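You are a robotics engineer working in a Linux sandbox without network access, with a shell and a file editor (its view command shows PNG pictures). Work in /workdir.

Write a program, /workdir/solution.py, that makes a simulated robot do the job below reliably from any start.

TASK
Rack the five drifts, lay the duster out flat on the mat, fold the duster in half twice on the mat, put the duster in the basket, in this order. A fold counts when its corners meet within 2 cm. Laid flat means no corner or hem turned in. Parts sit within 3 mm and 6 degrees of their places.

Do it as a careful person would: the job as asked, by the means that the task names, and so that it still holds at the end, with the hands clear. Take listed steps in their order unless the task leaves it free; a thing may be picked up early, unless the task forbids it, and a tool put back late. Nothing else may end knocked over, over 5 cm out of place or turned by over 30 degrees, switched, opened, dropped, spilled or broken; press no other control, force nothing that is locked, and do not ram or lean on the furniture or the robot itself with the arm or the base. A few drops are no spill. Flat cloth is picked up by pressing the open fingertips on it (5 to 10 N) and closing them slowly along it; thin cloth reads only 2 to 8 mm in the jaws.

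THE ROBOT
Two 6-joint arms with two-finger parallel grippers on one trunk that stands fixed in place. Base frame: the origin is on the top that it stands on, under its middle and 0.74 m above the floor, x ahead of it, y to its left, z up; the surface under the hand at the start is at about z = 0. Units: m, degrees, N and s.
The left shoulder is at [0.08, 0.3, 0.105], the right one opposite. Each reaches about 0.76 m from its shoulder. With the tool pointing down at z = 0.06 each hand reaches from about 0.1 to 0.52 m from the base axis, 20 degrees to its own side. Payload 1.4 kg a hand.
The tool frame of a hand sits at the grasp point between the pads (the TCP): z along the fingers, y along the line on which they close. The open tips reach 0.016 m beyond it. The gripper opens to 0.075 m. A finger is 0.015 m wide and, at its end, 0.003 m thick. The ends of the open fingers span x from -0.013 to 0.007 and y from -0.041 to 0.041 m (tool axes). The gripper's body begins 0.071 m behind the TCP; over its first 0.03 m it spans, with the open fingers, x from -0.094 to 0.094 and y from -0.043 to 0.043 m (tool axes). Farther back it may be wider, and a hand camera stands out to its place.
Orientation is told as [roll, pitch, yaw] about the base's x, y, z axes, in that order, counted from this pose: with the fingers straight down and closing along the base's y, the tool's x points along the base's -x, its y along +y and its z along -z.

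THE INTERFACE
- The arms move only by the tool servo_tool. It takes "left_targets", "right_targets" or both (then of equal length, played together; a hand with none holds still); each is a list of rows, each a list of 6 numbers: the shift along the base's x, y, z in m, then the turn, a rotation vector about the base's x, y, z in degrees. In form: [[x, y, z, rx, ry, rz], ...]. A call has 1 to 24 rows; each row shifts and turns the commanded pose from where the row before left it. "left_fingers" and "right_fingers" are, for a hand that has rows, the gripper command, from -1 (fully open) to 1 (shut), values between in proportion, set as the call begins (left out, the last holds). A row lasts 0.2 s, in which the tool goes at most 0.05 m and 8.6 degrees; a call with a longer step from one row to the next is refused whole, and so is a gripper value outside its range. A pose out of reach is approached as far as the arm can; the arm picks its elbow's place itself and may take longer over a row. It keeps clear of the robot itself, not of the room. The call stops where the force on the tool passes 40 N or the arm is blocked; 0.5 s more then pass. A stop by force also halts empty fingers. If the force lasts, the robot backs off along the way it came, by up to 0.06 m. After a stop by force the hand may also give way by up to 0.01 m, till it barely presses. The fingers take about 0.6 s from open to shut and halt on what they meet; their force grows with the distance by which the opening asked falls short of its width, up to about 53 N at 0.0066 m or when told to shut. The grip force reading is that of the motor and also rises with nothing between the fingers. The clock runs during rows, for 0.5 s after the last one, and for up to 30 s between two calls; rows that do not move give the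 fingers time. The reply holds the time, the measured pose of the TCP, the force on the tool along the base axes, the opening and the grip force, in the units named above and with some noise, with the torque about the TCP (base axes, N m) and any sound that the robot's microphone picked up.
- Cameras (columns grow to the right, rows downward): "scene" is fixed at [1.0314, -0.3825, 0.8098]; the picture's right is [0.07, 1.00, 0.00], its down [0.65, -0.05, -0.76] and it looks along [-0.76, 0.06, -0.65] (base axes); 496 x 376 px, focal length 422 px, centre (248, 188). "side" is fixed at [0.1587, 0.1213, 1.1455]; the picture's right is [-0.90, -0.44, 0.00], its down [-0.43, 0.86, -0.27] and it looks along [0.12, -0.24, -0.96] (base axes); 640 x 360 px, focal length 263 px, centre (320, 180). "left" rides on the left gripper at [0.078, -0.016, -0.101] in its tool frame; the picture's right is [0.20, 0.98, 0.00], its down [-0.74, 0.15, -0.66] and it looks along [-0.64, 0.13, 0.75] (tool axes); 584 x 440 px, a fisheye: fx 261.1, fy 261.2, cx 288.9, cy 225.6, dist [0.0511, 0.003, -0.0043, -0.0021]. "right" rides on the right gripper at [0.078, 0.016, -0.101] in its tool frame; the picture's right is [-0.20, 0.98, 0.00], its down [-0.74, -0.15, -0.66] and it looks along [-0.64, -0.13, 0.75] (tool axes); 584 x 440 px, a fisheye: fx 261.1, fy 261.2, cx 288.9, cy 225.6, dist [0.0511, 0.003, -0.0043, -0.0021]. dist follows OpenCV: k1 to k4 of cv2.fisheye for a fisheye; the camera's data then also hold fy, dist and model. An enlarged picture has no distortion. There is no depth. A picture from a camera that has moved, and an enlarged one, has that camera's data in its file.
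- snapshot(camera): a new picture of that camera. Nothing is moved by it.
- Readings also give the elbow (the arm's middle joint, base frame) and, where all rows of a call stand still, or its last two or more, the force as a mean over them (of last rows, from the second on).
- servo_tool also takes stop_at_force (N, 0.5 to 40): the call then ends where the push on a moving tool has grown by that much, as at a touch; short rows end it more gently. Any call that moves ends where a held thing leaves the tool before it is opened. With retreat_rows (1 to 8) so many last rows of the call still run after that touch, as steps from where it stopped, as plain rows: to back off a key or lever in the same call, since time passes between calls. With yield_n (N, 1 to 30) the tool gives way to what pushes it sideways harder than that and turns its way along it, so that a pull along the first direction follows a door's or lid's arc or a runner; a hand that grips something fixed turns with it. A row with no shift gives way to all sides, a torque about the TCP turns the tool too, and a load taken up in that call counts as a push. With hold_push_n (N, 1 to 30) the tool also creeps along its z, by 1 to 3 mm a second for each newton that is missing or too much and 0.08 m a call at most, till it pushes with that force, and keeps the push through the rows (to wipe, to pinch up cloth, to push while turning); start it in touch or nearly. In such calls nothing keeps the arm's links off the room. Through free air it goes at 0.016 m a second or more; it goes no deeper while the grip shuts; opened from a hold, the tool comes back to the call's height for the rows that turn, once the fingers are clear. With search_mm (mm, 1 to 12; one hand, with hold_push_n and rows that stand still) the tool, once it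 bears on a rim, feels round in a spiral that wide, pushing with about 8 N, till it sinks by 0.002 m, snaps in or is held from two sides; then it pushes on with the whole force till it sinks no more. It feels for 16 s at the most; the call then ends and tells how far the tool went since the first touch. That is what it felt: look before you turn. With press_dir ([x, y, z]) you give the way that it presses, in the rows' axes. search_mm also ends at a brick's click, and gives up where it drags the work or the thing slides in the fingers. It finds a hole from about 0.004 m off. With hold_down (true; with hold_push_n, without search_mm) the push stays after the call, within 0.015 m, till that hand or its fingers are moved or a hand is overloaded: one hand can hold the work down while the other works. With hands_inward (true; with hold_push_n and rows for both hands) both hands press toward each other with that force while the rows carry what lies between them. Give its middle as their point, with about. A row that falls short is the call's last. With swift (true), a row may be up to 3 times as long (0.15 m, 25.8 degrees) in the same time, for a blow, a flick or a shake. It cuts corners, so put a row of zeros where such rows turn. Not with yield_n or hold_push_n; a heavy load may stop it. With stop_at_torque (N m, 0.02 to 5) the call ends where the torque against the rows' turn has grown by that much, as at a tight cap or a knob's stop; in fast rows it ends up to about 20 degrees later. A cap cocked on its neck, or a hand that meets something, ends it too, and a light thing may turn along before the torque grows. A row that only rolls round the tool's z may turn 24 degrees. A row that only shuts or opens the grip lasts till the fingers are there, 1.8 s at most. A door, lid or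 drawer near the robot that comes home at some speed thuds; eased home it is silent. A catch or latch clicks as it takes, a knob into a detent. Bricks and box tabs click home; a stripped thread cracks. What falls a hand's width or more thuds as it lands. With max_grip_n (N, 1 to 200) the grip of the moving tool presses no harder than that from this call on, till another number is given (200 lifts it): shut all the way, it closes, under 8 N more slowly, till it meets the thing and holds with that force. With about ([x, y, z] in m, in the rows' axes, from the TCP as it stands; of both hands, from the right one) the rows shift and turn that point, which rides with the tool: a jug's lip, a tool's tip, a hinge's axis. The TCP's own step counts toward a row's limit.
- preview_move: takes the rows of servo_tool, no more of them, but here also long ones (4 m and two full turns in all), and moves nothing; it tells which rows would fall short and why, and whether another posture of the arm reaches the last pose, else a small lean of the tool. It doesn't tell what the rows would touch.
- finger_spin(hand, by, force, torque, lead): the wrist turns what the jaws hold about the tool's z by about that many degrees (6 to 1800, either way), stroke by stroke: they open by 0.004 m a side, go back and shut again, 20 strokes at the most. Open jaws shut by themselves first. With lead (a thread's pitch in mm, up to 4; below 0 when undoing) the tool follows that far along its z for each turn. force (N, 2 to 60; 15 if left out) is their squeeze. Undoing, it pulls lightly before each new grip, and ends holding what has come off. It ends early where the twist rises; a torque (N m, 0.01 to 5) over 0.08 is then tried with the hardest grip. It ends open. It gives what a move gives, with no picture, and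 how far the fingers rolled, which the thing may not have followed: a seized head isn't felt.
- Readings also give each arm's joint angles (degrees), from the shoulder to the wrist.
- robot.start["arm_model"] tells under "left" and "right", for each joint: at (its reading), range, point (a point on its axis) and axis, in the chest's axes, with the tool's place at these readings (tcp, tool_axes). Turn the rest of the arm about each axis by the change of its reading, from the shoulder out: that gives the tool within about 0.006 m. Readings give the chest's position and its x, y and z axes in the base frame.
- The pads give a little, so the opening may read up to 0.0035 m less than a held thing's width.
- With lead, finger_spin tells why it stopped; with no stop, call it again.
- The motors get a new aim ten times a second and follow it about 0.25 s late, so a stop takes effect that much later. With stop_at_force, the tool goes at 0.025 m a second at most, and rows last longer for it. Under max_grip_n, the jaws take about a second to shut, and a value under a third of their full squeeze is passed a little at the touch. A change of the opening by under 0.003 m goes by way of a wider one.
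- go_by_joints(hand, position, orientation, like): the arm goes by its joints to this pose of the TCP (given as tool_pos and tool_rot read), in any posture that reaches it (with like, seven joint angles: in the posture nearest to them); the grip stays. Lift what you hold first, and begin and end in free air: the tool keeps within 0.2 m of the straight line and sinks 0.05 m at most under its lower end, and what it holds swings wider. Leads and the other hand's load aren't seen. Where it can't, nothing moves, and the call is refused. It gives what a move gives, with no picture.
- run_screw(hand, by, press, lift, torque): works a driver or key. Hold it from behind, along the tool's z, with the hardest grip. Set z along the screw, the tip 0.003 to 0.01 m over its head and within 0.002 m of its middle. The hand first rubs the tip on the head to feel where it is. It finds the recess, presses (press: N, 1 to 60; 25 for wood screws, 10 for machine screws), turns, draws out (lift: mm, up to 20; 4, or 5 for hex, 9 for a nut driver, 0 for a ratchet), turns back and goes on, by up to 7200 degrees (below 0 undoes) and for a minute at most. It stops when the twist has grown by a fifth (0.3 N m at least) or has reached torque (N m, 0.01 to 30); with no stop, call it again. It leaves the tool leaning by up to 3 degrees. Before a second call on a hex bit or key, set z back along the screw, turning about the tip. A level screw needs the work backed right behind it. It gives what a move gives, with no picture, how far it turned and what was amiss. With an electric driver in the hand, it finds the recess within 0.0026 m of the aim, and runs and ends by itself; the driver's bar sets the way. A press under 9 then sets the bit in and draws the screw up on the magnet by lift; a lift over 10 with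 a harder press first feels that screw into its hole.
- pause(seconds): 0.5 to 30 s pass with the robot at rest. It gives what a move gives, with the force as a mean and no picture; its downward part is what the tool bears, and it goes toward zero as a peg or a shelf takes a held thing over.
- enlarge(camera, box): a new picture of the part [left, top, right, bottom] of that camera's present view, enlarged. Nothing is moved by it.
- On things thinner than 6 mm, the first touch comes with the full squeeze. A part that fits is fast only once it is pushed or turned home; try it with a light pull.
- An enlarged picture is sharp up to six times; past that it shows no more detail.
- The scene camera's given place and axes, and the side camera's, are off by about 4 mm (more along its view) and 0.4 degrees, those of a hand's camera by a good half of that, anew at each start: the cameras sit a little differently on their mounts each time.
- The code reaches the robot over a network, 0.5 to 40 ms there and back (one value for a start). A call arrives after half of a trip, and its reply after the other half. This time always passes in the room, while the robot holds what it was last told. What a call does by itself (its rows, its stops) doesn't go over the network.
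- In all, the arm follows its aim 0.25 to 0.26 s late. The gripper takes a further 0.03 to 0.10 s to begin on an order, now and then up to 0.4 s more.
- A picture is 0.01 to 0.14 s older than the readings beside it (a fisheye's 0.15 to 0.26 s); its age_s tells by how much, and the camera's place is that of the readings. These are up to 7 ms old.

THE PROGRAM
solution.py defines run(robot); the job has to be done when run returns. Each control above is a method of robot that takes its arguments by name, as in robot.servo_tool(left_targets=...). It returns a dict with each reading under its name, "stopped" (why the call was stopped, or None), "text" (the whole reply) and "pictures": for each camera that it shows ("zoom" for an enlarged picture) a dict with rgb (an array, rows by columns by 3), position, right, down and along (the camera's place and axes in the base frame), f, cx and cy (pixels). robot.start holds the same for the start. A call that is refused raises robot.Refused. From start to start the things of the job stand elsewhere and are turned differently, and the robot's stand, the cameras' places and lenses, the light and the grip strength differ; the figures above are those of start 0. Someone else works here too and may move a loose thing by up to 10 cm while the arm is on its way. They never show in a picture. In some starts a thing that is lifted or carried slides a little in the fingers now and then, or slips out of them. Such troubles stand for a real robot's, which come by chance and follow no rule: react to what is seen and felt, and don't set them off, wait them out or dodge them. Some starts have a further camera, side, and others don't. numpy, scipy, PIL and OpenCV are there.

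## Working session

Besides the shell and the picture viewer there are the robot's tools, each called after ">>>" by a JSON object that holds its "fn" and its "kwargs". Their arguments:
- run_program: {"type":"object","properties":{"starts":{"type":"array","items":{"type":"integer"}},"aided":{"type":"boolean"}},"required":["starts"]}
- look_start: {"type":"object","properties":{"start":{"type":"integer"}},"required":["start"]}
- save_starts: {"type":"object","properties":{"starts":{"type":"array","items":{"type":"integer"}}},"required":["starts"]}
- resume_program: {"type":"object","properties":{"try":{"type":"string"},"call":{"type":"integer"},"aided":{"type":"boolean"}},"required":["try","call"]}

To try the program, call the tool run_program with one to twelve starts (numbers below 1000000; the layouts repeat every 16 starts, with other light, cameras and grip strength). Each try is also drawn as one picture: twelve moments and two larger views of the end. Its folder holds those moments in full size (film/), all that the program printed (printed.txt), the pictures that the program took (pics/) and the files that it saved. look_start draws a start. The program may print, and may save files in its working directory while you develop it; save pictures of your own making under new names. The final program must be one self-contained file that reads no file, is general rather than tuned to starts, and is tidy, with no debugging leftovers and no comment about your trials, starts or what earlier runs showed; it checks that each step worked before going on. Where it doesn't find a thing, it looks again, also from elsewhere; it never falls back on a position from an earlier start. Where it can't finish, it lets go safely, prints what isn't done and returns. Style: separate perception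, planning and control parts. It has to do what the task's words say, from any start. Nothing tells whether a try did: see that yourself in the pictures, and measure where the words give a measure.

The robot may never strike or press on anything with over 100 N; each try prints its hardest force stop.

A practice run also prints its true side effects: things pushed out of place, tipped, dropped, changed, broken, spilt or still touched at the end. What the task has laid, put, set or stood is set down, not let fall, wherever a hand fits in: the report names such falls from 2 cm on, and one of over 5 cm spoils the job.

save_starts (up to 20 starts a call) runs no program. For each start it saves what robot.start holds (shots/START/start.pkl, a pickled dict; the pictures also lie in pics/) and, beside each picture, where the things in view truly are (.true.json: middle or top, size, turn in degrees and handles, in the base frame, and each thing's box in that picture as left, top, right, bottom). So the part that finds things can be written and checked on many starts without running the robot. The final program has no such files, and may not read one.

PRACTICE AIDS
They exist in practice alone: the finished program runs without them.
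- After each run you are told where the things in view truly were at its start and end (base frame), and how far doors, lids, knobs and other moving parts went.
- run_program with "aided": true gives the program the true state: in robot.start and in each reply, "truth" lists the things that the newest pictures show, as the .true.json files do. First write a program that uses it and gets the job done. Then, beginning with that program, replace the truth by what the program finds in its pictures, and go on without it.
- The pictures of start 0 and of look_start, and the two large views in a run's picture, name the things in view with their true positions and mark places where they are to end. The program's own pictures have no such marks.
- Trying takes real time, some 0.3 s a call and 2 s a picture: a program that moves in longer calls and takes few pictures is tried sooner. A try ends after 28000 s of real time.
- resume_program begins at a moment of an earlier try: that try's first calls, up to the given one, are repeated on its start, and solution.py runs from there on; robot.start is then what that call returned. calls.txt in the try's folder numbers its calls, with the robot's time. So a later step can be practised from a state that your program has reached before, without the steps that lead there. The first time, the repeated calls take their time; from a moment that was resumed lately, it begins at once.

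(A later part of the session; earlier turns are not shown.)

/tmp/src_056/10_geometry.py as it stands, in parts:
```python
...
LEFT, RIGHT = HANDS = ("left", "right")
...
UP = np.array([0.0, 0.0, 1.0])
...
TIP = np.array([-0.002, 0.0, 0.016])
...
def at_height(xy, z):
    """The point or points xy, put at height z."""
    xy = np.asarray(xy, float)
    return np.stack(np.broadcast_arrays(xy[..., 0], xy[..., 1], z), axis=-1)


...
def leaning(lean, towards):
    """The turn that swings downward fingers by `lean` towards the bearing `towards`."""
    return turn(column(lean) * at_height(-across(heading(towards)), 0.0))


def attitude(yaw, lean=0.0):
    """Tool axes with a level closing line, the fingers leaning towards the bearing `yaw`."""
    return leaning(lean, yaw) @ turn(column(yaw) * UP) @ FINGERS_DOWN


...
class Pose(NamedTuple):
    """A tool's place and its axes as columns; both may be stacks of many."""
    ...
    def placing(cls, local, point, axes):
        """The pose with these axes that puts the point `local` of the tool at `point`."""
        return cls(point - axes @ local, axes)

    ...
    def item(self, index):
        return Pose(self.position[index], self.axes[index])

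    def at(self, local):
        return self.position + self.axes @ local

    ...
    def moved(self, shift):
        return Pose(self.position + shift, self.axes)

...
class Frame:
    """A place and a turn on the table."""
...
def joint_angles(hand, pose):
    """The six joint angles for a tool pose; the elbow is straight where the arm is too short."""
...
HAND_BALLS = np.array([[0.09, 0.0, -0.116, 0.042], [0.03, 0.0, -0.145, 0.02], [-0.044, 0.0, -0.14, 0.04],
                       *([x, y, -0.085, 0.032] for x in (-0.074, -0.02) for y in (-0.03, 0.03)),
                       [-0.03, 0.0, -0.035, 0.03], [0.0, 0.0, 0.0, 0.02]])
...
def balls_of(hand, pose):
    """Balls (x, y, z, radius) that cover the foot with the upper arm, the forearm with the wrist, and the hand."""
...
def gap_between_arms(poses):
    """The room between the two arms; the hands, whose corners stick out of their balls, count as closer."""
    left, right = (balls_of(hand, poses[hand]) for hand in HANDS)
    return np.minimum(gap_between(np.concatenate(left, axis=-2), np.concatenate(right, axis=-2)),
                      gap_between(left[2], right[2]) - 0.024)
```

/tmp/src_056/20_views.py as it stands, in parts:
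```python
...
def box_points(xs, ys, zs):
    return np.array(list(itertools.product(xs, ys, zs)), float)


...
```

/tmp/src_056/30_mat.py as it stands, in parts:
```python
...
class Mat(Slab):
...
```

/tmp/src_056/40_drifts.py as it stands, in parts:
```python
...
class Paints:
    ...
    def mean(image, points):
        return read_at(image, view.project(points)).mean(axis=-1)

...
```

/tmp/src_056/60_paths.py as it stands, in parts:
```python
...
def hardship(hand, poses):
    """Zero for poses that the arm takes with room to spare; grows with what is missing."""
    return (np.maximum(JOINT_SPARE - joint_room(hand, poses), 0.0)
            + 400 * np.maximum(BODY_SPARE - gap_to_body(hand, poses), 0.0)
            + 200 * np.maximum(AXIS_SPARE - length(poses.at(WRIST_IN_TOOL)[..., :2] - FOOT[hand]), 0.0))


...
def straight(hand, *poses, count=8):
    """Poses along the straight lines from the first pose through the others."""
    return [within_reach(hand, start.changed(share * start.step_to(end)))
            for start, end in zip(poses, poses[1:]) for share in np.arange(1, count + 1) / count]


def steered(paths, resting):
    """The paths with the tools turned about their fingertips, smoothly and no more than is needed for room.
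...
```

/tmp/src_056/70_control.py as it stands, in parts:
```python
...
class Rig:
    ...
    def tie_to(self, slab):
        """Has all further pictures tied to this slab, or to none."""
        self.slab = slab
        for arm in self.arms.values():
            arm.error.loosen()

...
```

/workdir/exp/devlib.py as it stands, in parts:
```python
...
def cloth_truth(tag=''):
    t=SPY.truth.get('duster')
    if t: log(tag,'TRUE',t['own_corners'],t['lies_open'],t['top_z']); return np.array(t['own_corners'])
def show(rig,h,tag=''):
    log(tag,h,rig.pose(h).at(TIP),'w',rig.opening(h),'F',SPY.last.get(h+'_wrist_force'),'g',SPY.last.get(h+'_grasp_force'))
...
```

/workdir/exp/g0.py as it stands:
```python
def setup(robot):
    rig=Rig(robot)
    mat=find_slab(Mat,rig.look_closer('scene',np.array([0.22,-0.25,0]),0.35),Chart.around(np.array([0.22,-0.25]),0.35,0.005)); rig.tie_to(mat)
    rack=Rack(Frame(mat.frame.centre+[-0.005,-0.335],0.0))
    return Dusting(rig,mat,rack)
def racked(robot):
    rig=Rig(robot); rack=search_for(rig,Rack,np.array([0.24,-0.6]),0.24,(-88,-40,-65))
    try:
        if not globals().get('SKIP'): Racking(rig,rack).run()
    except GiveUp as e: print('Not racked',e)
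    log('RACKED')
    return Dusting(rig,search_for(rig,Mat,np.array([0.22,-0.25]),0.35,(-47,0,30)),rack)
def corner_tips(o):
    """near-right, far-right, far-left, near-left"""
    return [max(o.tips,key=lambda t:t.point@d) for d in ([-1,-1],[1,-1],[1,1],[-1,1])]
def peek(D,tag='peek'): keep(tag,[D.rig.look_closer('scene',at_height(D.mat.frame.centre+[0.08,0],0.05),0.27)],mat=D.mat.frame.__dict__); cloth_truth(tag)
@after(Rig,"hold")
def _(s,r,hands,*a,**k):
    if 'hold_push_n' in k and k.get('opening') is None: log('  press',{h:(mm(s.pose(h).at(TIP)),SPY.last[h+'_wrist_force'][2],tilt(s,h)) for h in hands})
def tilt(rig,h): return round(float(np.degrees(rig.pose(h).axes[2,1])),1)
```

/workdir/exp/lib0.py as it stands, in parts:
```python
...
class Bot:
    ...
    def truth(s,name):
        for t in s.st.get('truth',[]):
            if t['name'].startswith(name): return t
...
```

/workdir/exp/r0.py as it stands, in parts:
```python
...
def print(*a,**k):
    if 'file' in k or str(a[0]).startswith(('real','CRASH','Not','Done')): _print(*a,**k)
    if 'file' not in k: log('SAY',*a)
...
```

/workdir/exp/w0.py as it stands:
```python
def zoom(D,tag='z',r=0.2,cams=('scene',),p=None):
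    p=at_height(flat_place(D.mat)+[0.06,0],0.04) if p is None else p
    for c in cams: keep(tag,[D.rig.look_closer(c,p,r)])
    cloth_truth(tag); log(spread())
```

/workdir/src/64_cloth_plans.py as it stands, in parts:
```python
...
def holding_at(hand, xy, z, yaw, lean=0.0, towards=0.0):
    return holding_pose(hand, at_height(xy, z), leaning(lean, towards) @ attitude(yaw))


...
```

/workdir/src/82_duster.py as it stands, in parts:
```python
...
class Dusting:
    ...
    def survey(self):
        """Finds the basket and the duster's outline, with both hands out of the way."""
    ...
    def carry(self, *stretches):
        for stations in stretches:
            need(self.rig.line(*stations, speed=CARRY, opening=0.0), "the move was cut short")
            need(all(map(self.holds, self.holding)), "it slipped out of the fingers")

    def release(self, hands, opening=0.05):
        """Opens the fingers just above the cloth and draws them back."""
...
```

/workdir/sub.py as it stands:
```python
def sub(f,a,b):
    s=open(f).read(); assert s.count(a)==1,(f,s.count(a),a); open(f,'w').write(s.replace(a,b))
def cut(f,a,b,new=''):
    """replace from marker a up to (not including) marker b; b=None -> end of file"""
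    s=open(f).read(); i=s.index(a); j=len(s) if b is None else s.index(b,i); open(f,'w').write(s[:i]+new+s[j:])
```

View /workdir/my/m.png

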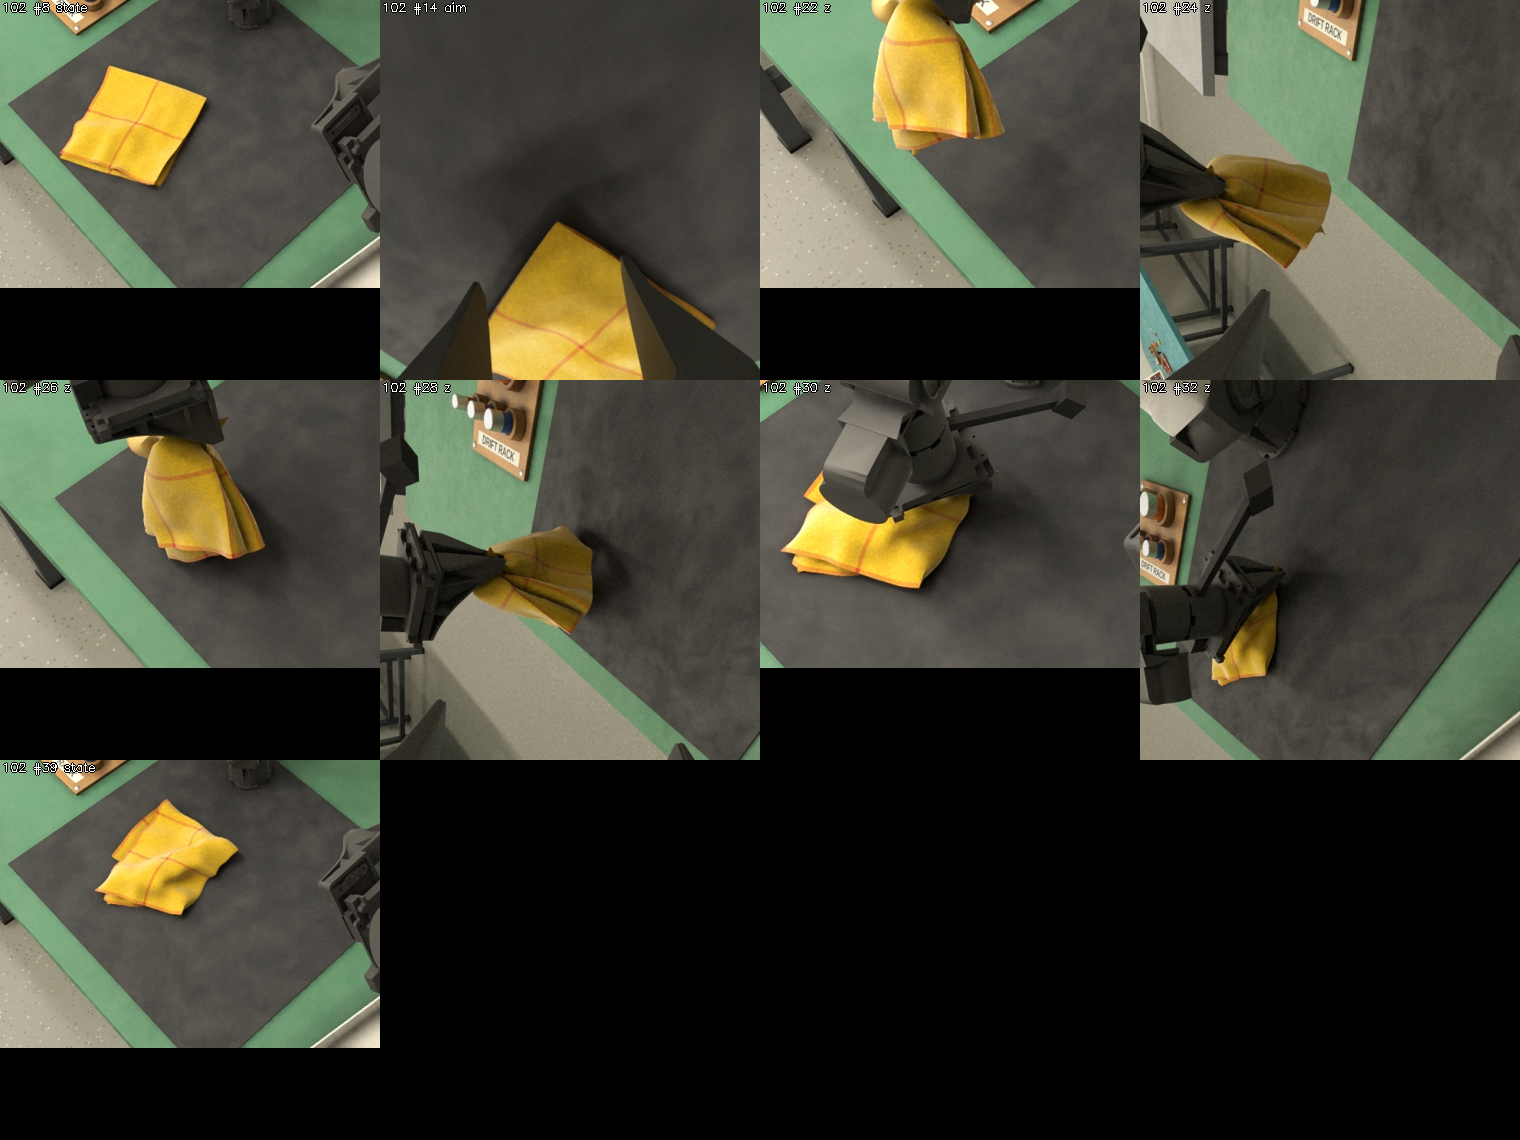

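```bash
cd /workdir; sed -n 100,239p src/10_geometry.py; python3 - <<F
from dev import *
O=np.array([0.243,-0.234]); M=np.array([0.352,-0.185])
for yr,lr in ((-20,0),(-40,0),(-45,10),(-65,0),(-20,-15),(135,0),(140,0)):
  R=Pose.placing(TIP,at_height(O,0.005),attitude(yr,lr))
  print('R',yr,lr,hardship(RIGHT,R).round(1))
  for yl in (-130,-110,-90):
    print('   ',yl,[(ll,round(float(hardship(LEFT,L)),1),round(1000*float(gap_between_arms({LEFT:L,RIGHT:R})))) for ll in (15,25,35) for L in [Pose.placing(TIP,at_height(M,0.005),attitude(yl,ll))]])
F
```

```text
    return bearing(np.asarray(point)[..., :2] - FOOT[hand])


class Pose(NamedTuple):
    """A tool's place and its axes as columns; both may be stacks of many."""
    position: np.ndarray
    axes: np.ndarray

    @classmethod
    def placing(cls, local, point, axes):
        """The pose with these axes that puts the point `local` of the tool at `point`."""
        return cls(point - axes @ local, axes)

    @classmethod
    def stacked(cls, poses):
        return cls(*map(np.array, zip(*poses)))

    def item(self, index):
        return Pose(self.position[index], self.axes[index])

    def at(self, local):
        return self.position + self.axes @ local

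    def to_local(self, points):
        return (points - self.position) @ self.axes

    def moved(self, shift):
        return Pose(self.position + shift, self.axes)

    def changed(self, step):
        """The pose after a step: a shift, then a rotation vector."""
        return Pose(self.position + step[..., :3], turn(step[..., 3:]) @ self.axes)

    def step_to(self, other):
        return np.concatenate([other.position - self.position, turn_between(self.axes, other.axes)], axis=-1)


@dataclass
class Frame:
    """A place and a turn on the table."""
    centre: np.ndarray
    yaw: float

    def to_base(self, local):
        local = np.asarray(local, float)
        axis = heading(self.yaw)
        return self.centre + local[..., :1] * axis + local[..., 1:2] * across(axis)

    def to_local(self, points):
        axis = heading(self.yaw)
        return (np.asarray(points)[..., :2] - self.centre) @ np.stack([axis, across(axis)], axis=1)

    def corners(self, size):
        """The corners of a rectangle of this size, anticlockwise."""
        return self.to_base(np.array([[-1, -1], [1, -1], [1, 1], [-1, 1]]) * np.asarray(size) / 2)


def joint_angles(hand, pose):
    """The six joint angles for a tool pose; the elbow is straight where the arm is too short."""
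    wrist, fingers = pose.at(WRIST_IN_TOOL), pose.axes[..., 2]
    out = at_height(unit(wrist[..., :2] - FOOT[hand]), 0.0)
    pitch = np.arctan2(dot(fingers, out), fingers[..., 2]) % (2 * np.pi)
    side = np.arcsin(np.clip(dot(fingers[..., :2], across(out)), -1, 1))
    r = length(wrist[..., :2] - FOOT[hand]) - SHOULDER_OUT - WRIST_LINK * np.sin(pitch)
    h = wrist[..., 2] - SHOULDER_UP - WRIST_LINK * np.cos(pitch)
    bend = np.arccos(np.clip((r * r + h * h - UPPER_ARM ** 2 - FOREARM ** 2) / (2 * UPPER_ARM * FOREARM), -1, 1))
    shoulder = np.arctan2(r, h) - np.arctan2(FOREARM * np.sin(bend), UPPER_ARM + FOREARM * np.cos(bend))
    elbow = bend + FOREARM_CRANK
    unrolled = column(np.cos(pitch)) * out - column(np.sin(pitch)) * UP
    roll = np.arctan2(-dot(unrolled, pose.axes[..., 1]), dot(unrolled, pose.axes[..., 0]))
    sign = MIRROR[hand]
    angles = (sign * np.radians(bearing(out)), shoulder, elbow, pitch - shoulder - elbow,
              np.pi / 2 - sign * side, sign * roll)
    return np.degrees(np.stack(angles, axis=-1))


def arm_shape(hand, angles):
    """For six joint angles: the shoulder, the elbow and two points of the wrist, and the tool's pose."""
    sign = MIRROR[hand]
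    out = at_height(heading(sign * np.asarray(angles)[..., 0]), 0.0)
    _, shoulder, elbow, nod, side, roll = column(np.moveaxis(np.radians(angles), -1, 0))
    pitch, side = shoulder + elbow + nod, sign * (np.pi / 2 - side)
    points = [at_height(FOOT[hand], SHOULDER_UP) + SHOULDER_OUT * out]
    for link, slope in ((UPPER_ARM, shoulder), (FOREARM, shoulder + elbow - FOREARM_CRANK), (WRIST_LINK, pitch)):
        points.append(points[-1] + link * (np.sin(slope) * out + np.cos(slope) * UP))
    z = np.cos(side) * unit(points[3] - points[2]) + np.sin(side) * at_height(across(out), 0.0)
    unrolled = np.cos(pitch) * out - np.sin(pitch) * UP
    x = np.cos(roll) * unrolled + np.sin(sign * roll) * np.cross(z, unrolled)
    return points, Pose.placing(WRIST_IN_TOOL, points[3], np.stack([x, np.cross(z, x), z], axis=-1))


def tool_pose(hand, angles):
    return arm_shape(hand, angles)[1]


def jacobian(hand, angles):
    """The tool's step for a degree of each joint, as columns."""
    return 100 * tool_pose(hand, angles).step_to(tool_pose(hand, angles + 0.01 * np.eye(6))).T


def joint_room(hand, pose):
    """How far the joint nearest to its end is from it; below zero for a pose out of reach."""
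    angles = joint_angles(hand, pose)
    return np.minimum(angles - JOINT_LOW, JOINT_HIGH - angles).min(axis=-1)


HAND_BALLS = np.array([[0.09, 0.0, -0.116, 0.042], [0.03, 0.0, -0.145, 0.02], [-0.044, 0.0, -0.14, 0.04],
                       *([x, y, -0.085, 0.032] for x in (-0.074, -0.02) for y in (-0.03, 0.03)),
                       [-0.03, 0.0, -0.035, 0.03], [0.0, 0.0, 0.0, 0.02]])
ARM_RADIUS, FOOT_RADIUS = 0.037, 0.058
TRUNK_BALLS = np.array([[0.0, 0.0, 0.02, 0.055], *([0.0, 0.0, z, 0.035] for z in np.arange(0.08, 0.6, 0.05))])


def balls_of(hand, pose):
    """Balls (x, y, z, radius) that cover the foot with the upper arm, the forearm with the wrist, and the hand."""
    points = arm_shape(hand, joint_angles(hand, pose))[0]
    points = [np.broadcast_to(at_height(FOOT[hand], 0.02), points[0].shape)] + points
    links = [np.linspace(a, b, count, axis=-2) for a, b, count in zip(points, points[1:], (3, 8, 6, 2))]
    upper, lower = (np.insert(np.concatenate(links[i:i + 2], axis=-2), 3, ARM_RADIUS, axis=-1) for i in (0, 2))
    upper[..., :4, 3] = FOOT_RADIUS
    gripper = np.stack([np.insert(pose.at(ball[:3]), 3, ball[3], axis=-1) for ball in HAND_BALLS], axis=-2)
    return upper, lower, gripper


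def gap_between(balls, others):
    a, b = balls[..., :, None, :], others[..., None, :, :]
    return (length(a[..., :3] - b[..., :3]) - a[..., 3] - b[..., 3]).min(axis=(-1, -2))


def gap_to_body(hand, pose):
    """The room between a hand and its own upper arm, or between the arm and the trunk."""
    upper, lower, gripper = balls_of(hand, pose)
    return np.minimum(gap_between(upper, gripper), gap_between(np.concatenate([lower, gripper], axis=-2), TRUNK_BALLS))


def gap_between_arms(poses):
    """The room between the two arms; the hands, whose corners stick out of their balls, count as closer."""
    left, right = (balls_of(hand, poses[hand]) for hand in HANDS)
    return np.minimum(gap_between(np.concatenate(left, axis=-2), np.concatenate(right, axis=-2)),
                      gap_between(left[2], right[2]) - 0.024)
R -20 0 2.8
    -130 [(15, 26.2, -57), (25, 26.2, -42), (35, 26.2, -25)]
    -110 [(15, 26.2, -64), (25, 26.2, -47), (35, 0.0, -29)]
    -90 [(15, 26.2, -73), (25, 7.5, -57), (35, 0.0, -38)]
R -40 0 0.0
    -130 [(15, 26.2, -50), (25, 26.2, -29), (35, 26.2, -8)]
    -110 [(15, 26.2, -51), (25, 26.2, -36), (35, 0.0, -17)]
    -90 [(15, 26.2, -55), (25, 7.5, -35), (35, 0.0, -25)]
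R -45 10 0.0
    -130 [(15, 26.2, -46), (25, 26.2, -26), (35, 26.2, -6)]
    -110 [(15, 26.2, -52), (25, 26.2, -31), (35, 0.0, -15)]
    -90 [(15, 26.2, -58), (25, 7.5, -40), (35, 0.0, -21)]
R -65 0 0.0
    -130 [(15, 26.2, -40), (25, 26.2, -19), (35, 26.2, 2)]
    -110 [(15, 26.2, -47), (25, 26.2, -28), (35, 0.0, -8)]
    -90 [(15, 26.2, -40), (25, 7.5, -31), (35, 0.0, -16)]
R -20 -15 0.0
    -130 [(15, 26.2, -55), (25, 26.2, -39), (35, 26.2, -24)]
    -110 [(15, 26.2, -60), (25, 26.2, -44), (35, 0.0, -26)]
    -90 [(15, 26.2, -55), (25, 7.5, -46), (35, 0.0, -34)]
R 135 0 0.0
    -130 [(15, 26.2, -36), (25, 26.2, -19), (35, 26.2, -1)]
    -110 [(15, 26.2, -27), (25, 26.2, -20), (35, 0.0, -9)]
    -90 [(15, 26.2, -24), (25, 7.5, -14), (35, 0.0, -13)]
R 140 0 0.5
    -130 [(15, 26.2, -33), (25, 26.2, -17), (35, 26.2, 1)]
    -110 [(15, 26.2, -24), (25, 26.2, -17), (35, 0.0, -6)]
    -90 [(15, 26.2, -31), (25, 7.5, -11), (35, 0.0, -10)]
```

```bash
cd /workdir; python3 - <<F
from dev import *
for yt in (-0.25,-0.29,-0.33,-0.37):
  R=holding_at(RIGHT,np.array([0.39,yt+0.02]),0.025,110,38,125)
  print('yt',yt,'R',joint_angles(RIGHT,R).round(),R.axes[:,2].round(2),hardship(RIGHT,R))
  lean,to,yaw=box_points(range(20,76,5),range(-90,21,10),range(-200,-79,10)).T
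  L=Pose.placing(TIP,np.array([0.268,yt+0.03,0.03]),leaning(lean,to)@attitude(yaw,0*yaw))
  ok=(hardship(LEFT,L)==0)&(gap_between_arms({LEFT:L,RIGHT:R})>0.04)&((balls_of(LEFT,L)[2][...,:-2,2]-HAND_BALLS[:-2,3]).min(-1)>0.005)
  crease=-L.axes[...,0]*np.cos(np.radians(15))+L.axes[...,2]*np.sin(np.radians(15))
  flip=np.degrees(np.arccos(-crease[:,1]))
  for i in np.argsort(-flip*ok)[:4]: print('   ',ok[i],lean[i],to[i],yaw[i],flip[i].round(),crease[i].round(2),joint_angles(LEFT,L.item(i)).round())
for l in (0,-10,-15,-20,-25): 
  R=Pose.placing(TIP,np.array([0.385,-0.122,0.005]),attitude(45,l)); print(l,hardship(RIGHT,R),hardship(RIGHT,R.moved(0.045*UP)))
F
cut -c1-200 runs/062_start102/log.txt | head -24
```

```text
yt -0.25 R [   4.   30.   88.   79.   63. -111.] [-0.3   0.44 -0.85] 0.0
    True 70.0 -90.0 -170.0 73.0 [-0.95 -0.3   0.07] [ 65.  33. 123. -44.  66. -89.]
    True 60.0 -80.0 -180.0 72.0 [-0.91 -0.3  -0.27] [  69.   30.  119.  -29.   81. -105.]
    True 65.0 -90.0 -170.0 72.0 [-0.95 -0.31  0.04] [ 65.  31. 119. -33.  68. -91.]
    True 60.0 -90.0 -170.0 72.0 [-0.95 -0.31  0.02] [ 66.  30. 116. -23.  69. -93.]
yt -0.29 R [  -6.   30.   90.   79.   57. -107.] [-0.21  0.58 -0.79] 0.0
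    True 60.0 -90.0 -180.0 77.0 [-0.97 -0.22 -0.13] [  68.   36.  106.  -21.   71. -102.]
    True 65.0 -90.0 -180.0 76.0 [-0.97 -0.23 -0.11] [  67.   37.  110.  -31.   69. -100.]
    True 55.0 -80.0 -180.0 74.0 [-0.92 -0.28 -0.29] [  71.   36.  104.  -14.   83. -105.]
    True 70.0 -90.0 -170.0 73.0 [-0.95 -0.3   0.07] [ 67.  39. 112. -39.  68. -88.]
yt -0.33 R [ -10.   28.   91.   78.   62. -110.] [-0.17  0.5  -0.85] 0.0
    True 65.0 -90.0 -180.0 76.0 [-0.97 -0.23 -0.11] [ 69.  43.  99. -26.  71. -99.]
    True 70.0 -90.0 -170.0 73.0 [-0.95 -0.3   0.07] [ 69.  44. 101. -34.  70. -88.]
    True 65.0 -90.0 -170.0 72.0 [-0.95 -0.31  0.04] [ 69.  43.  98. -24.  71. -89.]
    True 60.0 -90.0 -170.0 72.0 [-0.95 -0.31  0.02] [ 70.  43.  93. -14.  72. -91.]
yt -0.37 R [ -20.   30.   90.   79.   56. -106.] [-0.05  0.61 -0.79] 0.0
    True 70.0 -90.0 -170.0 73.0 [-0.95 -0.3   0.07] [ 71.  51.  88. -28.  72. -87.]
    True 65.0 -90.0 -170.0 72.0 [-0.95 -0.31  0.04] [ 71.  50.  84. -18.  73. -88.]
    True 65.0 -90.0 -160.0 68.0 [-0.91 -0.37  0.19] [ 71.  50.  83. -16.  73. -78.]
    False 75.0 10.0 -180.0 100.0 [-0.03  0.17 -0.99] [ 88.  90.  14. 104. 163. -71.]
0 0.0 0.0
-10 0.0 4.565524656228504
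-15 2.7800088669621914 12.572088067722689
-20 11.13125358656852 26.276019836462552
-25 25.032764874559444 49.66404479294136
[579s #7] STATE TRUE [[0.419, -0.103, 0.009], [0.42, -0.106, 0.004], [0.416, -0.423, 0.004], [0.417, -0.418, 0.012]] 0.5 0.024
[579s #7]   area 0.52 [162.0, 318.0] 01:6 23:9 open 0.5 [([264.2, -425.1], 0.28), ([420.2, -426.6], 0.28), ([403.7, -108.6], 0.35), ([280.7, -110.1], 0.19), ([268.7, -159.6], 0.39)]
[579s #9] PHASE fold_again 01:6 23:9 open 0.5
[591s #16]   down {'right': ([404.0, -121.7, 2.2], 0.1)}
[593s #19]   press {'right': ([406.4, -121.1, 4.3], 8.8, -0.3)}
[600s #22]   shut {'right': (0.0031, 54.9)}
[600s #23] GATHERED TRUE [[0.418, -0.111, 0.046], [0.415, -0.115, 0.031], [0.432, -0.398, 0.004], [0.431, -0.395, 0.009]] 0.46 0.054
[600s #23] GATHER 0 [407.7, -119.7] [[15.3, 2.6, 18.2], [10.4, 1.9, 3.2]]
[609s #29] STATE TRUE [[0.249, -0.343, 0.167], [0.247, -0.34, 0.151], [0.411, -0.292, 0.01], [0.401, -0.302, 0.004]] 0.32 0.173
[609s #29]   area 0.33 [184.3, 201.4] 01:16 23:15 open 0.32
[609s #29] TAIL [414.2, -299.1] 125.6
[616s #34] rel TRUE [[0.41, -0.313, 0.037], [0.412, -0.306, 0.022], [0.415, -0.284, 0.016], [0.4, -0.302, 0.004]] 0.24 0.049
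[616s #34] 01:17 02:36 03:36 12:23 13:22 23:26 open 0.24
[616s #34]  right [ 0.401 -0.304  0.018] w 0.0031 F [-3.7, 0.7, 1.0] g 55.1
[616s #34]  left [ 0.351 -0.194  0.033] w 0.0026 F [-2.1, 5.1, -0.3] g 7.8
[616s #34]   z axes {'left': array([ 0.244, -0.523, -0.817]), 'right': array([ 0.318,  0.407, -0.856])}
[620s #37] rel TRUE [[0.411, -0.313, 0.037], [0.413, -0.305, 0.023], [0.415, -0.284, 0.016], [0.4, -0.302, 0.004]] 0.25 0.039
[620s #37] 01:16 02:36 03:36 12:22 13:23 23:26 open 0.25
[629s #44] STATE TRUE [[0.413, -0.318, 0.038], [0.408, -0.318, 0.018], [0.415, -0.284, 0.016], [0.4, -0.302, 0.004]] 0.26 0.04
[629s #44]   area 0.27 [167.3, 177.4] 01:21 02:41 03:40 12:35 13:23 23:26 open 0.26
[644s #54]   press {'right': ([378.3, -287.9, 10.8], 9.5, 0.1)}
[652s #61] STATE TRUE [[0.419, -0.314, 0.013], [0.426, -0.306, 0.004], [0.418, -0.282, 0.008], [0.4, -0.302, 0.004]] 0.28 0.024
[652s #61]   area 0.28 [167.8, 175.7] 01:14 02:32 03:24 12:26 13:26 23:27 open 0.28
[652s #63] SAY real 131 cpu 8
```

```bash
cd /workdir && cat > exp/x2.py <<'F'
def st(y,z,R,L,x=0.38,span=0.13,dy=0):
    return {LEFT:holding_at(LEFT,np.array([x-span,y+dy]),max(z,0.03),*L),RIGHT:holding_at(RIGHT,np.array([x,y]),z,*R)}
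def drag(): return [st(-0.11,0.07,(45,5,180),(-100,45,-25),0.395),st(-0.05,0.12,(50,5,180),(-120,45,-25))]
def arc(x,y): return [[st(y+0.15,0.125,(65,15,150),(-140,45,-35),x),st(y+0.085,0.095,(85,28,135),(-160,48,-55),x)],[st(y+0.045,0.055,(100,36,128),(-175,52,-70),x)],[st(y+0.022,0.022,(110,38,125),(-180,55,-75),x,dy=0.005)]]
def main(robot):
    D=setup(robot); rig=D.rig; D.holding=set(HANDS)
    D.carry(drag()); zoom(D); c=cloth_truth(); t=c[2:].mean(0)
    for s in arc(t[0]-0.015,t[1]):
        D.carry(s); zoom(D,r=0.13,p=t+[-0.07,0.06,0.02]); show(rig,RIGHT); show(rig,LEFT)
    zoom(D,r=0.08,p=t,cams=(RIGHT,))
    for h in HANDS:
        D.release([h],0.022); zoom(D,r=0.13,p=t+[-0.07,0.06,0.02])
    D.survey(); zoom(D,r=0.13,p=t+[-0.07,0.06,0.02])
F
python3 - <<'F'
from dev import *
exec(open('exp/x2.py').read())
now=st(-0.121,0.028,(45,0,0),(-100,45,-25),0.405)
for stations in [drag()]+arc(0.385,-0.28):
    paths={h:straight(h,now[h],*(s[h] for s in stations),count=2+6//len(stations)) for h in stations[0]}
    paths=steered(paths,now)
    for i in range(1,len(paths[RIGHT]),3):
        n={h:p[i] for h,p in paths.items()}
        print(' '.join(f'{h[0]} {n[h].at(TIP).round(2)} {n[h].axes[:,2].round(2)} {joint_angles(h,n[h]).round().astype(int)}' for h in paths),f'gap {gap_between_arms(n):.3f}')
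    now={h:p[-1] for h,p in paths.items()}
F
./mk r0 g0 k0 w0 x2
```

```text
l [ 0.27 -0.12  0.05] [ 0.65 -0.3  -0.7 ] [ 78  27 100  22 125 -32] r [ 0.4  -0.12  0.04] [-0.02  0.02 -1.  ] [ 29  36  71  73  88 -16] gap 0.038
l [ 0.26 -0.11  0.07] [ 0.65 -0.3  -0.7 ] [ 79  23  99  27 125 -32] r [ 0.4  -0.11  0.07] [-0.01  0.05 -1.  ] [ 30  34  68  76  87 -16] gap 0.038
l [ 0.26 -0.07  0.1 ] [ 0.65 -0.3  -0.7 ] [ 80  14 106  30 126 -42] r [ 0.39 -0.07  0.1 ] [ 0.04  0.1  -0.99] [ 35  33  63  79  87 -14] gap 0.048
l [ 0.25 -0.08  0.12] [ 0.62 -0.35 -0.7 ] [ 81  11 105  32 124 -57] r [ 0.38 -0.08  0.12] [ 0.06  0.19 -0.98] [ 33  26  68  76  83 -23] gap 0.071
l [ 0.26 -0.13  0.12] [ 0.58 -0.41 -0.71] [ 81  18  98  30 121 -69] r [ 0.38 -0.13  0.12] [ 0.05  0.27 -0.96] [ 25  19  78  74  77 -41] gap 0.056
l [ 0.26 -0.17  0.11] [ 0.5  -0.53 -0.68] [ 80  20 101  17 114 -81] r [ 0.39 -0.17  0.11] [-0.07  0.36 -0.93] [ 17  19  82  76  69 -62] gap 0.043
l [ 0.26 -0.21  0.08] [ 0.41 -0.65 -0.64] [ 78  24 104   4 105 -91] r [ 0.39 -0.2   0.08] [-0.17  0.43 -0.89] [  9  22  85  80  63 -84] gap 0.038
l [ 0.26 -0.22  0.07] [ 0.35 -0.7  -0.62] [ 77  26 107  -4 101 -96] r [ 0.39 -0.22  0.07] [-0.19  0.48 -0.86] [  5  22  88  79  61 -95] gap 0.038
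l [ 0.26 -0.24  0.06] [ 0.29 -0.75 -0.6 ] [  76   29  107  -10   96 -101] r [ 0.38 -0.24  0.05] [-0.21  0.52 -0.83] [   1   23   91   79   59 -106] gap 0.038
l [ 0.26 -0.24  0.05] [ 0.28 -0.76 -0.58] [  76   30  108  -13   95 -101] r [ 0.38 -0.24  0.05] [-0.22  0.49 -0.84] [   1   24   91   79   60 -108] gap 0.038
l [ 0.26 -0.25  0.04] [ 0.27 -0.79 -0.55] [  76   33  109  -18   94 -102] r [ 0.38 -0.25  0.03] [-0.25  0.45 -0.86] [   1   26   91   79   63 -111] gap 0.038
l [ 0.26 -0.25  0.03] [ 0.26 -0.82 -0.51] [  75   35  110  -25   92 -103] r [ 0.38 -0.26  0.02] [-0.26  0.41 -0.87] [   1   27   92   77   66 -111] gap 0.038
```

>>> {"fn": "resume_program", "kwargs": {"try": "062_start102", "call": 463, "aided": true}}

```text
start 102: the program ran to its end; ended at 600 s after 3 calls; force stops 0; side effects: duster is still touched; picture: runs/064_start102/film.png
truly, at the start (base frame, m): red bearing drift middle [0.347, -0.655, 0.025], turned -113.0 degrees; purple bearing drift middle [0.392, -0.455, 0.025], turned -76.0 degrees; blue bearing drift middle [0.327, -0.498, 0.025], turned 173.0 degrees; green bearing drift middle [0.408, -0.546, 0.025], turned 87.0 degrees; orange bearing drift middle [0.295, -0.696, 0.025], turned -63.0 degrees; duster middle [0.183, -0.155, 0.027], its own corners [[0.144, -0.205, 0.004], [0.087, -0.149, 0.005], [0.217, -0.168, 0.067], [0.267, -0.205, 0.004]], 19% lying open; mat top [0.22, -0.2, 0.003], turned 90.0 degrees; cloth basket top [0.261, 0.221, 0.004], turned 83.0 degrees; basket middle [0.261, 0.221, 0.02], turned 83.0 degrees; clipboard middle [-0.105, -0.62, 0.009], turned 176.0 degrees
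truly, at the end (base frame, m): red bearing drift middle [0.227, -0.583, 0.033], turned -121.0 degrees; purple bearing drift middle [0.227, -0.535, 0.033], turned -101.0 degrees; blue bearing drift middle [0.227, -0.487, 0.033], turned 164.0 degrees; green bearing drift middle [0.175, -0.563, 0.033], turned 62.0 degrees; orange bearing drift middle [0.175, -0.507, 0.033], turned -43.0 degrees; duster middle [0.347, -0.253, 0.012], its own corners [[0.418, -0.111, 0.046], [0.415, -0.115, 0.031], [0.432, -0.398, 0.004], [0.431, -0.395, 0.009]], 46% lying open; mat top [0.22, -0.2, 0.003], turned 90.0 degrees; cloth basket top [0.261, 0.221, 0.004], turned 83.0 degrees; basket middle [0.261, 0.221, 0.02], turned 83.0 degrees
CRASH AttributeError("'NoneType' object has no attribute 'frame'") [('run', 2246), ('main', 2367), ('setup', 2281)]
real 2 cpu 1
```

```bash
cd /workdir && ./show 4 380
```

```text
064_start102
[600s #3] Traceback (most recent call last):
  File "solution.py", line 2246, in run
    try: main(Spy(robot))
         ~~~~^^^^^^^^^^^^
  File "solution.py", line 2367, in main
    D=setup(robot); rig=D.rig; D.holding=set(HANDS)
  File "solution.py", line 2281, in setup
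    rack=Rack(Frame(mat.frame.centre+[-0.005,-0.335],0.0))
                    ^^^^^^^^^
AttributeError: 'NoneType' object has no attribute 'frame'

[600s #3] SAY CRASH AttributeError("'NoneType' object has no attribute 'frame'") [('run', 2246), ('main', 2367), ('setup', 2281)]
Traceback (most recent call last):
  File "<stdin>", line 2, in <module>
  File "/workdir/dev.py", line 84, in film
    R=[(unpack(vs[min(k,len(vs)-1)]).rgb,f'{run[9:]} #{n} {tag}') for tag,n,vs,tr,ex in kept(run)]
                                                                                        ~~~~^^^^^
  File "/workdir/dev.py", line 31, in kept
    with open(f'/workdir/runs/{run}/views.pkl','rb') as f:
         ~~~~^^^^^^^^^^^^^^^^^^^^^^^^^^^^^^^^^^^^^^^
FileNotFoundError: [Errno 2] No such file or directory: '/workdir/runs/064_start102/views.pkl'
```

View /workdir/my/m.png

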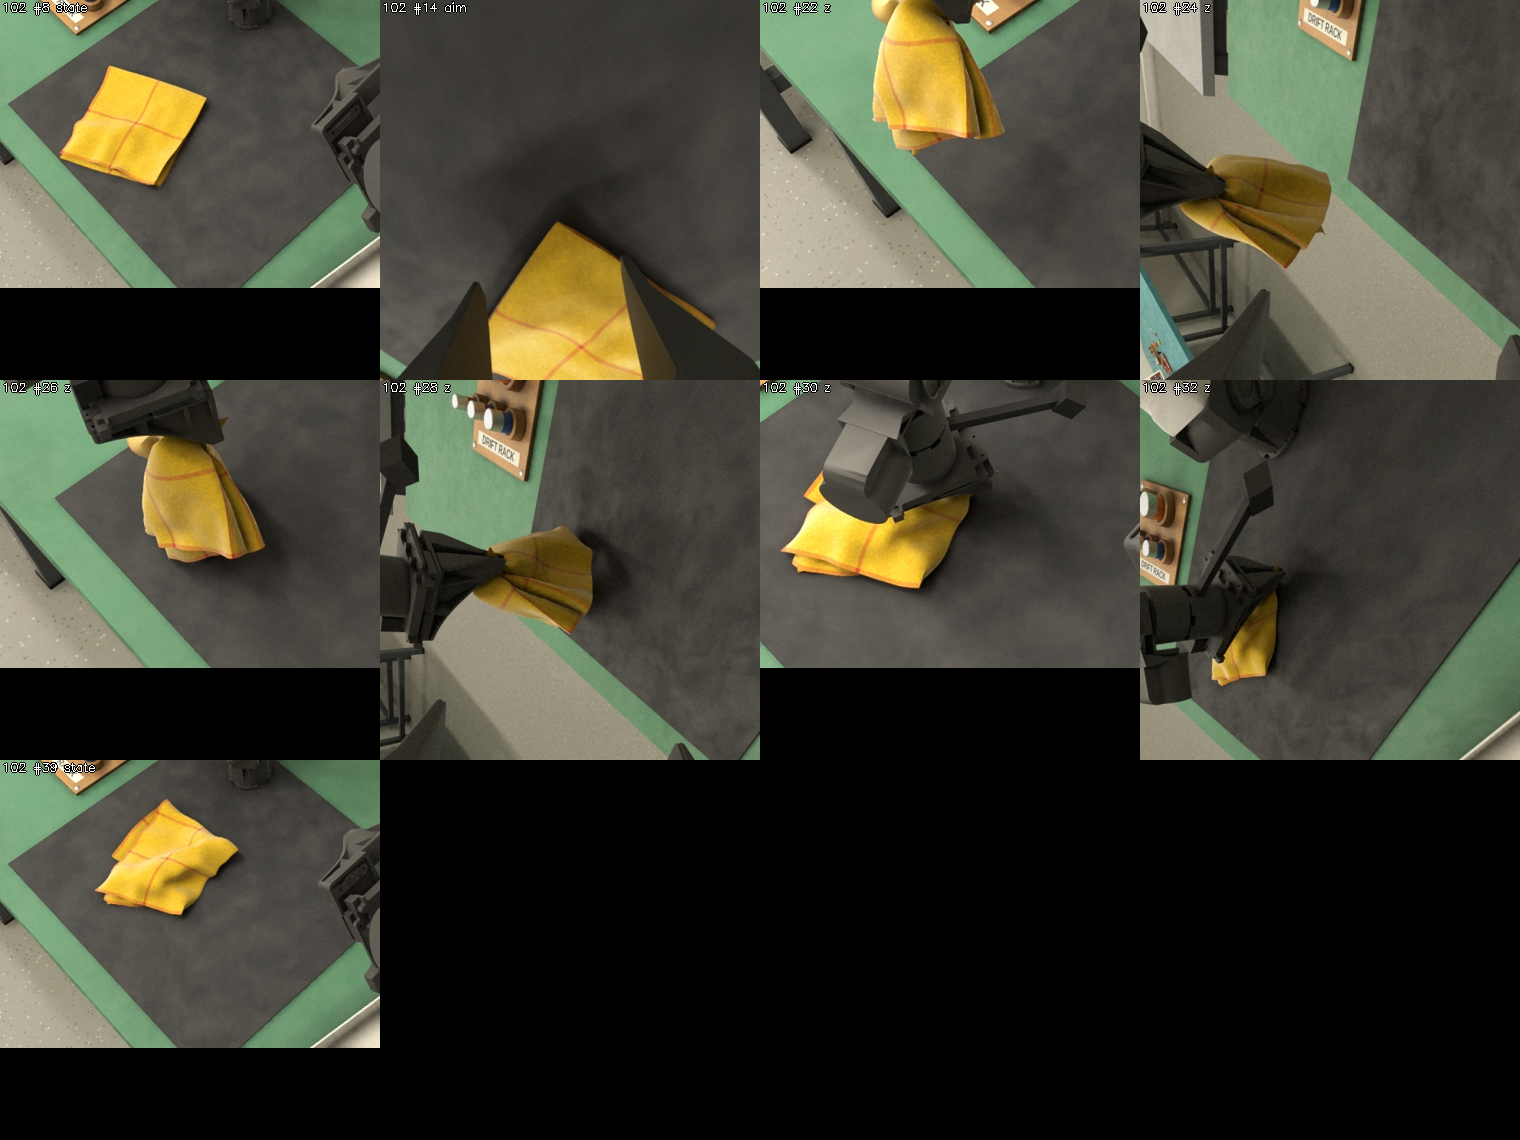

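```bash
cd /workdir && python3 - <<'F'
from sub import *
sub('exp/g0.py',"0.35,0.005)); rig.tie_to(mat)","0.35,0.005)) or Mat(Frame(np.array(SPY.truth['mat']['top'][:2]),0.0)); rig.tie_to(mat)")
F
./mk r0 g0 k0 w0 x2
```

```text
(no output)
```

>>> {"fn": "resume_program", "kwargs": {"try": "062_start102", "call": 463, "aided": true}}

```text
start 102: the program ran to its end; ended at 626 s after 28 calls; force stops 0; side effects: none; picture: runs/065_start102/film.png
truly, at the start (base frame, m): red bearing drift middle [0.347, -0.655, 0.025], turned -113.0 degrees; purple bearing drift middle [0.392, -0.455, 0.025], turned -76.0 degrees; blue bearing drift middle [0.327, -0.498, 0.025], turned 173.0 degrees; green bearing drift middle [0.408, -0.546, 0.025], turned 87.0 degrees; orange bearing drift middle [0.295, -0.696, 0.025], turned -63.0 degrees; duster middle [0.183, -0.155, 0.027], its own corners [[0.144, -0.205, 0.004], [0.087, -0.149, 0.005], [0.217, -0.168, 0.067], [0.267, -0.205, 0.004]], 19% lying open; mat top [0.22, -0.2, 0.003], turned 90.0 degrees; cloth basket top [0.261, 0.221, 0.004], turned 83.0 degrees; basket middle [0.261, 0.221, 0.02], turned 83.0 degrees; clipboard middle [-0.105, -0.62, 0.009], turned 176.0 degrees
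truly, at the end (base frame, m): red bearing drift middle [0.227, -0.583, 0.033], turned -121.0 degrees; purple bearing drift middle [0.227, -0.535, 0.033], turned -101.0 degrees; blue bearing drift middle [0.227, -0.487, 0.033], turned 164.0 degrees; green bearing drift middle [0.175, -0.563, 0.033], turned 62.0 degrees; orange bearing drift middle [0.175, -0.507, 0.033], turned -43.0 degrees; duster middle [0.347, -0.236, 0.008], its own corners [[0.454, -0.315, 0.011], [0.447, -0.293, 0.026], [0.418, -0.27, 0.004], [0.418, -0.268, 0.006]], 31% lying open; mat top [0.22, -0.2, 0.003], turned 90.0 degrees; cloth basket top [0.261, 0.221, 0.004], turned 83.0 degrees; basket middle [0.261, 0.221, 0.02], turned 83.0 degrees
real 47 cpu 4
```

```bash
cd /workdir && ./show 4 380
```

```text
065_start102
[603s #5] z TRUE [[0.391, -0.042, 0.16], [0.389, -0.045, 0.144], [0.418, -0.271, 0.004], [0.416, -0.268, 0.01]] 0.38 0.165
[603s #5] 01:16 23:7 open 0.38
[603s #5]  TRUE [[0.391, -0.042, 0.16], [0.389, -0.045, 0.144], [0.418, -0.271, 0.004], [0.416, -0.268, 0.01]] 0.38 0.165
[606s #7] z TRUE [[0.387, -0.176, 0.126], [0.384, -0.173, 0.11], [0.417, -0.27, 0.004], [0.416, -0.267, 0.01]] 0.24 0.126
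[606s #7] 01:17 23:7 open 0.24
[606s #7]  right [ 0.384 -0.18   0.101] w 0.0031 F [-1.9, 1.6, 0.9] g 55.0
[606s #7]  left [ 0.276 -0.18   0.103] w 0.0026 F [2.4, -0.3, 1.9] g 8.1
[607s #9] z TRUE [[0.389, -0.217, 0.091], [0.384, -0.213, 0.075], [0.418, -0.27, 0.004], [0.416, -0.267, 0.01]] 0.22 0.091
[607s #9] 01:17 03:99 12:97 13:90 23:7 open 0.22
[607s #9]  right [ 0.387 -0.22   0.062] w 0.0031 F [-2.7, 1.2, 0.9] g 54.8
[607s #9]  left [ 0.28  -0.222  0.06 ] w 0.0026 F [1.6, -1.3, 2.5] g 8.3
[609s #11] z TRUE [[0.387, -0.235, 0.057], [0.382, -0.232, 0.042], [0.418, -0.27, 0.004], [0.416, -0.268, 0.009]] 0.22 0.057
[609s #11] 01:16 02:71 03:65 12:65 13:60 23:6 open 0.22
[609s #11]  right [ 0.387 -0.24   0.027] w 0.0031 F [-4.5, 0.8, 1.2] g 54.9
[609s #11]  left [ 0.275 -0.244  0.035] w 0.0026 F [3.2, -1.2, 2.1] g 8.0
[609s #13] z TRUE [[0.387, -0.235, 0.057], [0.382, -0.232, 0.042], [0.418, -0.27, 0.004], [0.416, -0.268, 0.009]] 0.22 0.057
[609s #13] 01:16 02:71 03:65 12:65 13:60 23:6 open 0.22
[613s #16] z TRUE [[0.405, -0.238, 0.05], [0.402, -0.235, 0.034], [0.418, -0.27, 0.004], [0.418, -0.268, 0.005]] 0.22 0.05
[613s #16] 01:17 02:58 03:56 12:49 13:47 23:2 open 0.22
[616s #19] z TRUE [[0.454, -0.315, 0.011], [0.447, -0.293, 0.026], [0.418, -0.27, 0.004], [0.418, -0.268, 0.006]] 0.31 0.026
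[616s #19] 01:28 02:58 03:59 12:43 13:43 23:3 open 0.31
[625s #25] STATE TRUE [[0.454, -0.315, 0.011], [0.447, -0.293, 0.026], [0.418, -0.27, 0.004], [0.418, -0.268, 0.006]] 0.31 0.026
[625s #25]   area 0.32 [179.9, 190.3] 01:28 02:58 03:59 12:43 13:43 23:3 open 0.31 [([263.5, -291.5], 0.35), ([310.0, -348.5], 0.34), ([451.0, -315.5], 0.28), ([400.0, -1
[625s #28] z TRUE [[0.454, -0.315, 0.011], [0.447, -0.293, 0.026], [0.418, -0.27, 0.004], [0.418, -0.268, 0.006]] 0.31 0.026
[625s #28] 01:28 02:58 03:59 12:43 13:43 23:3 open 0.31
```

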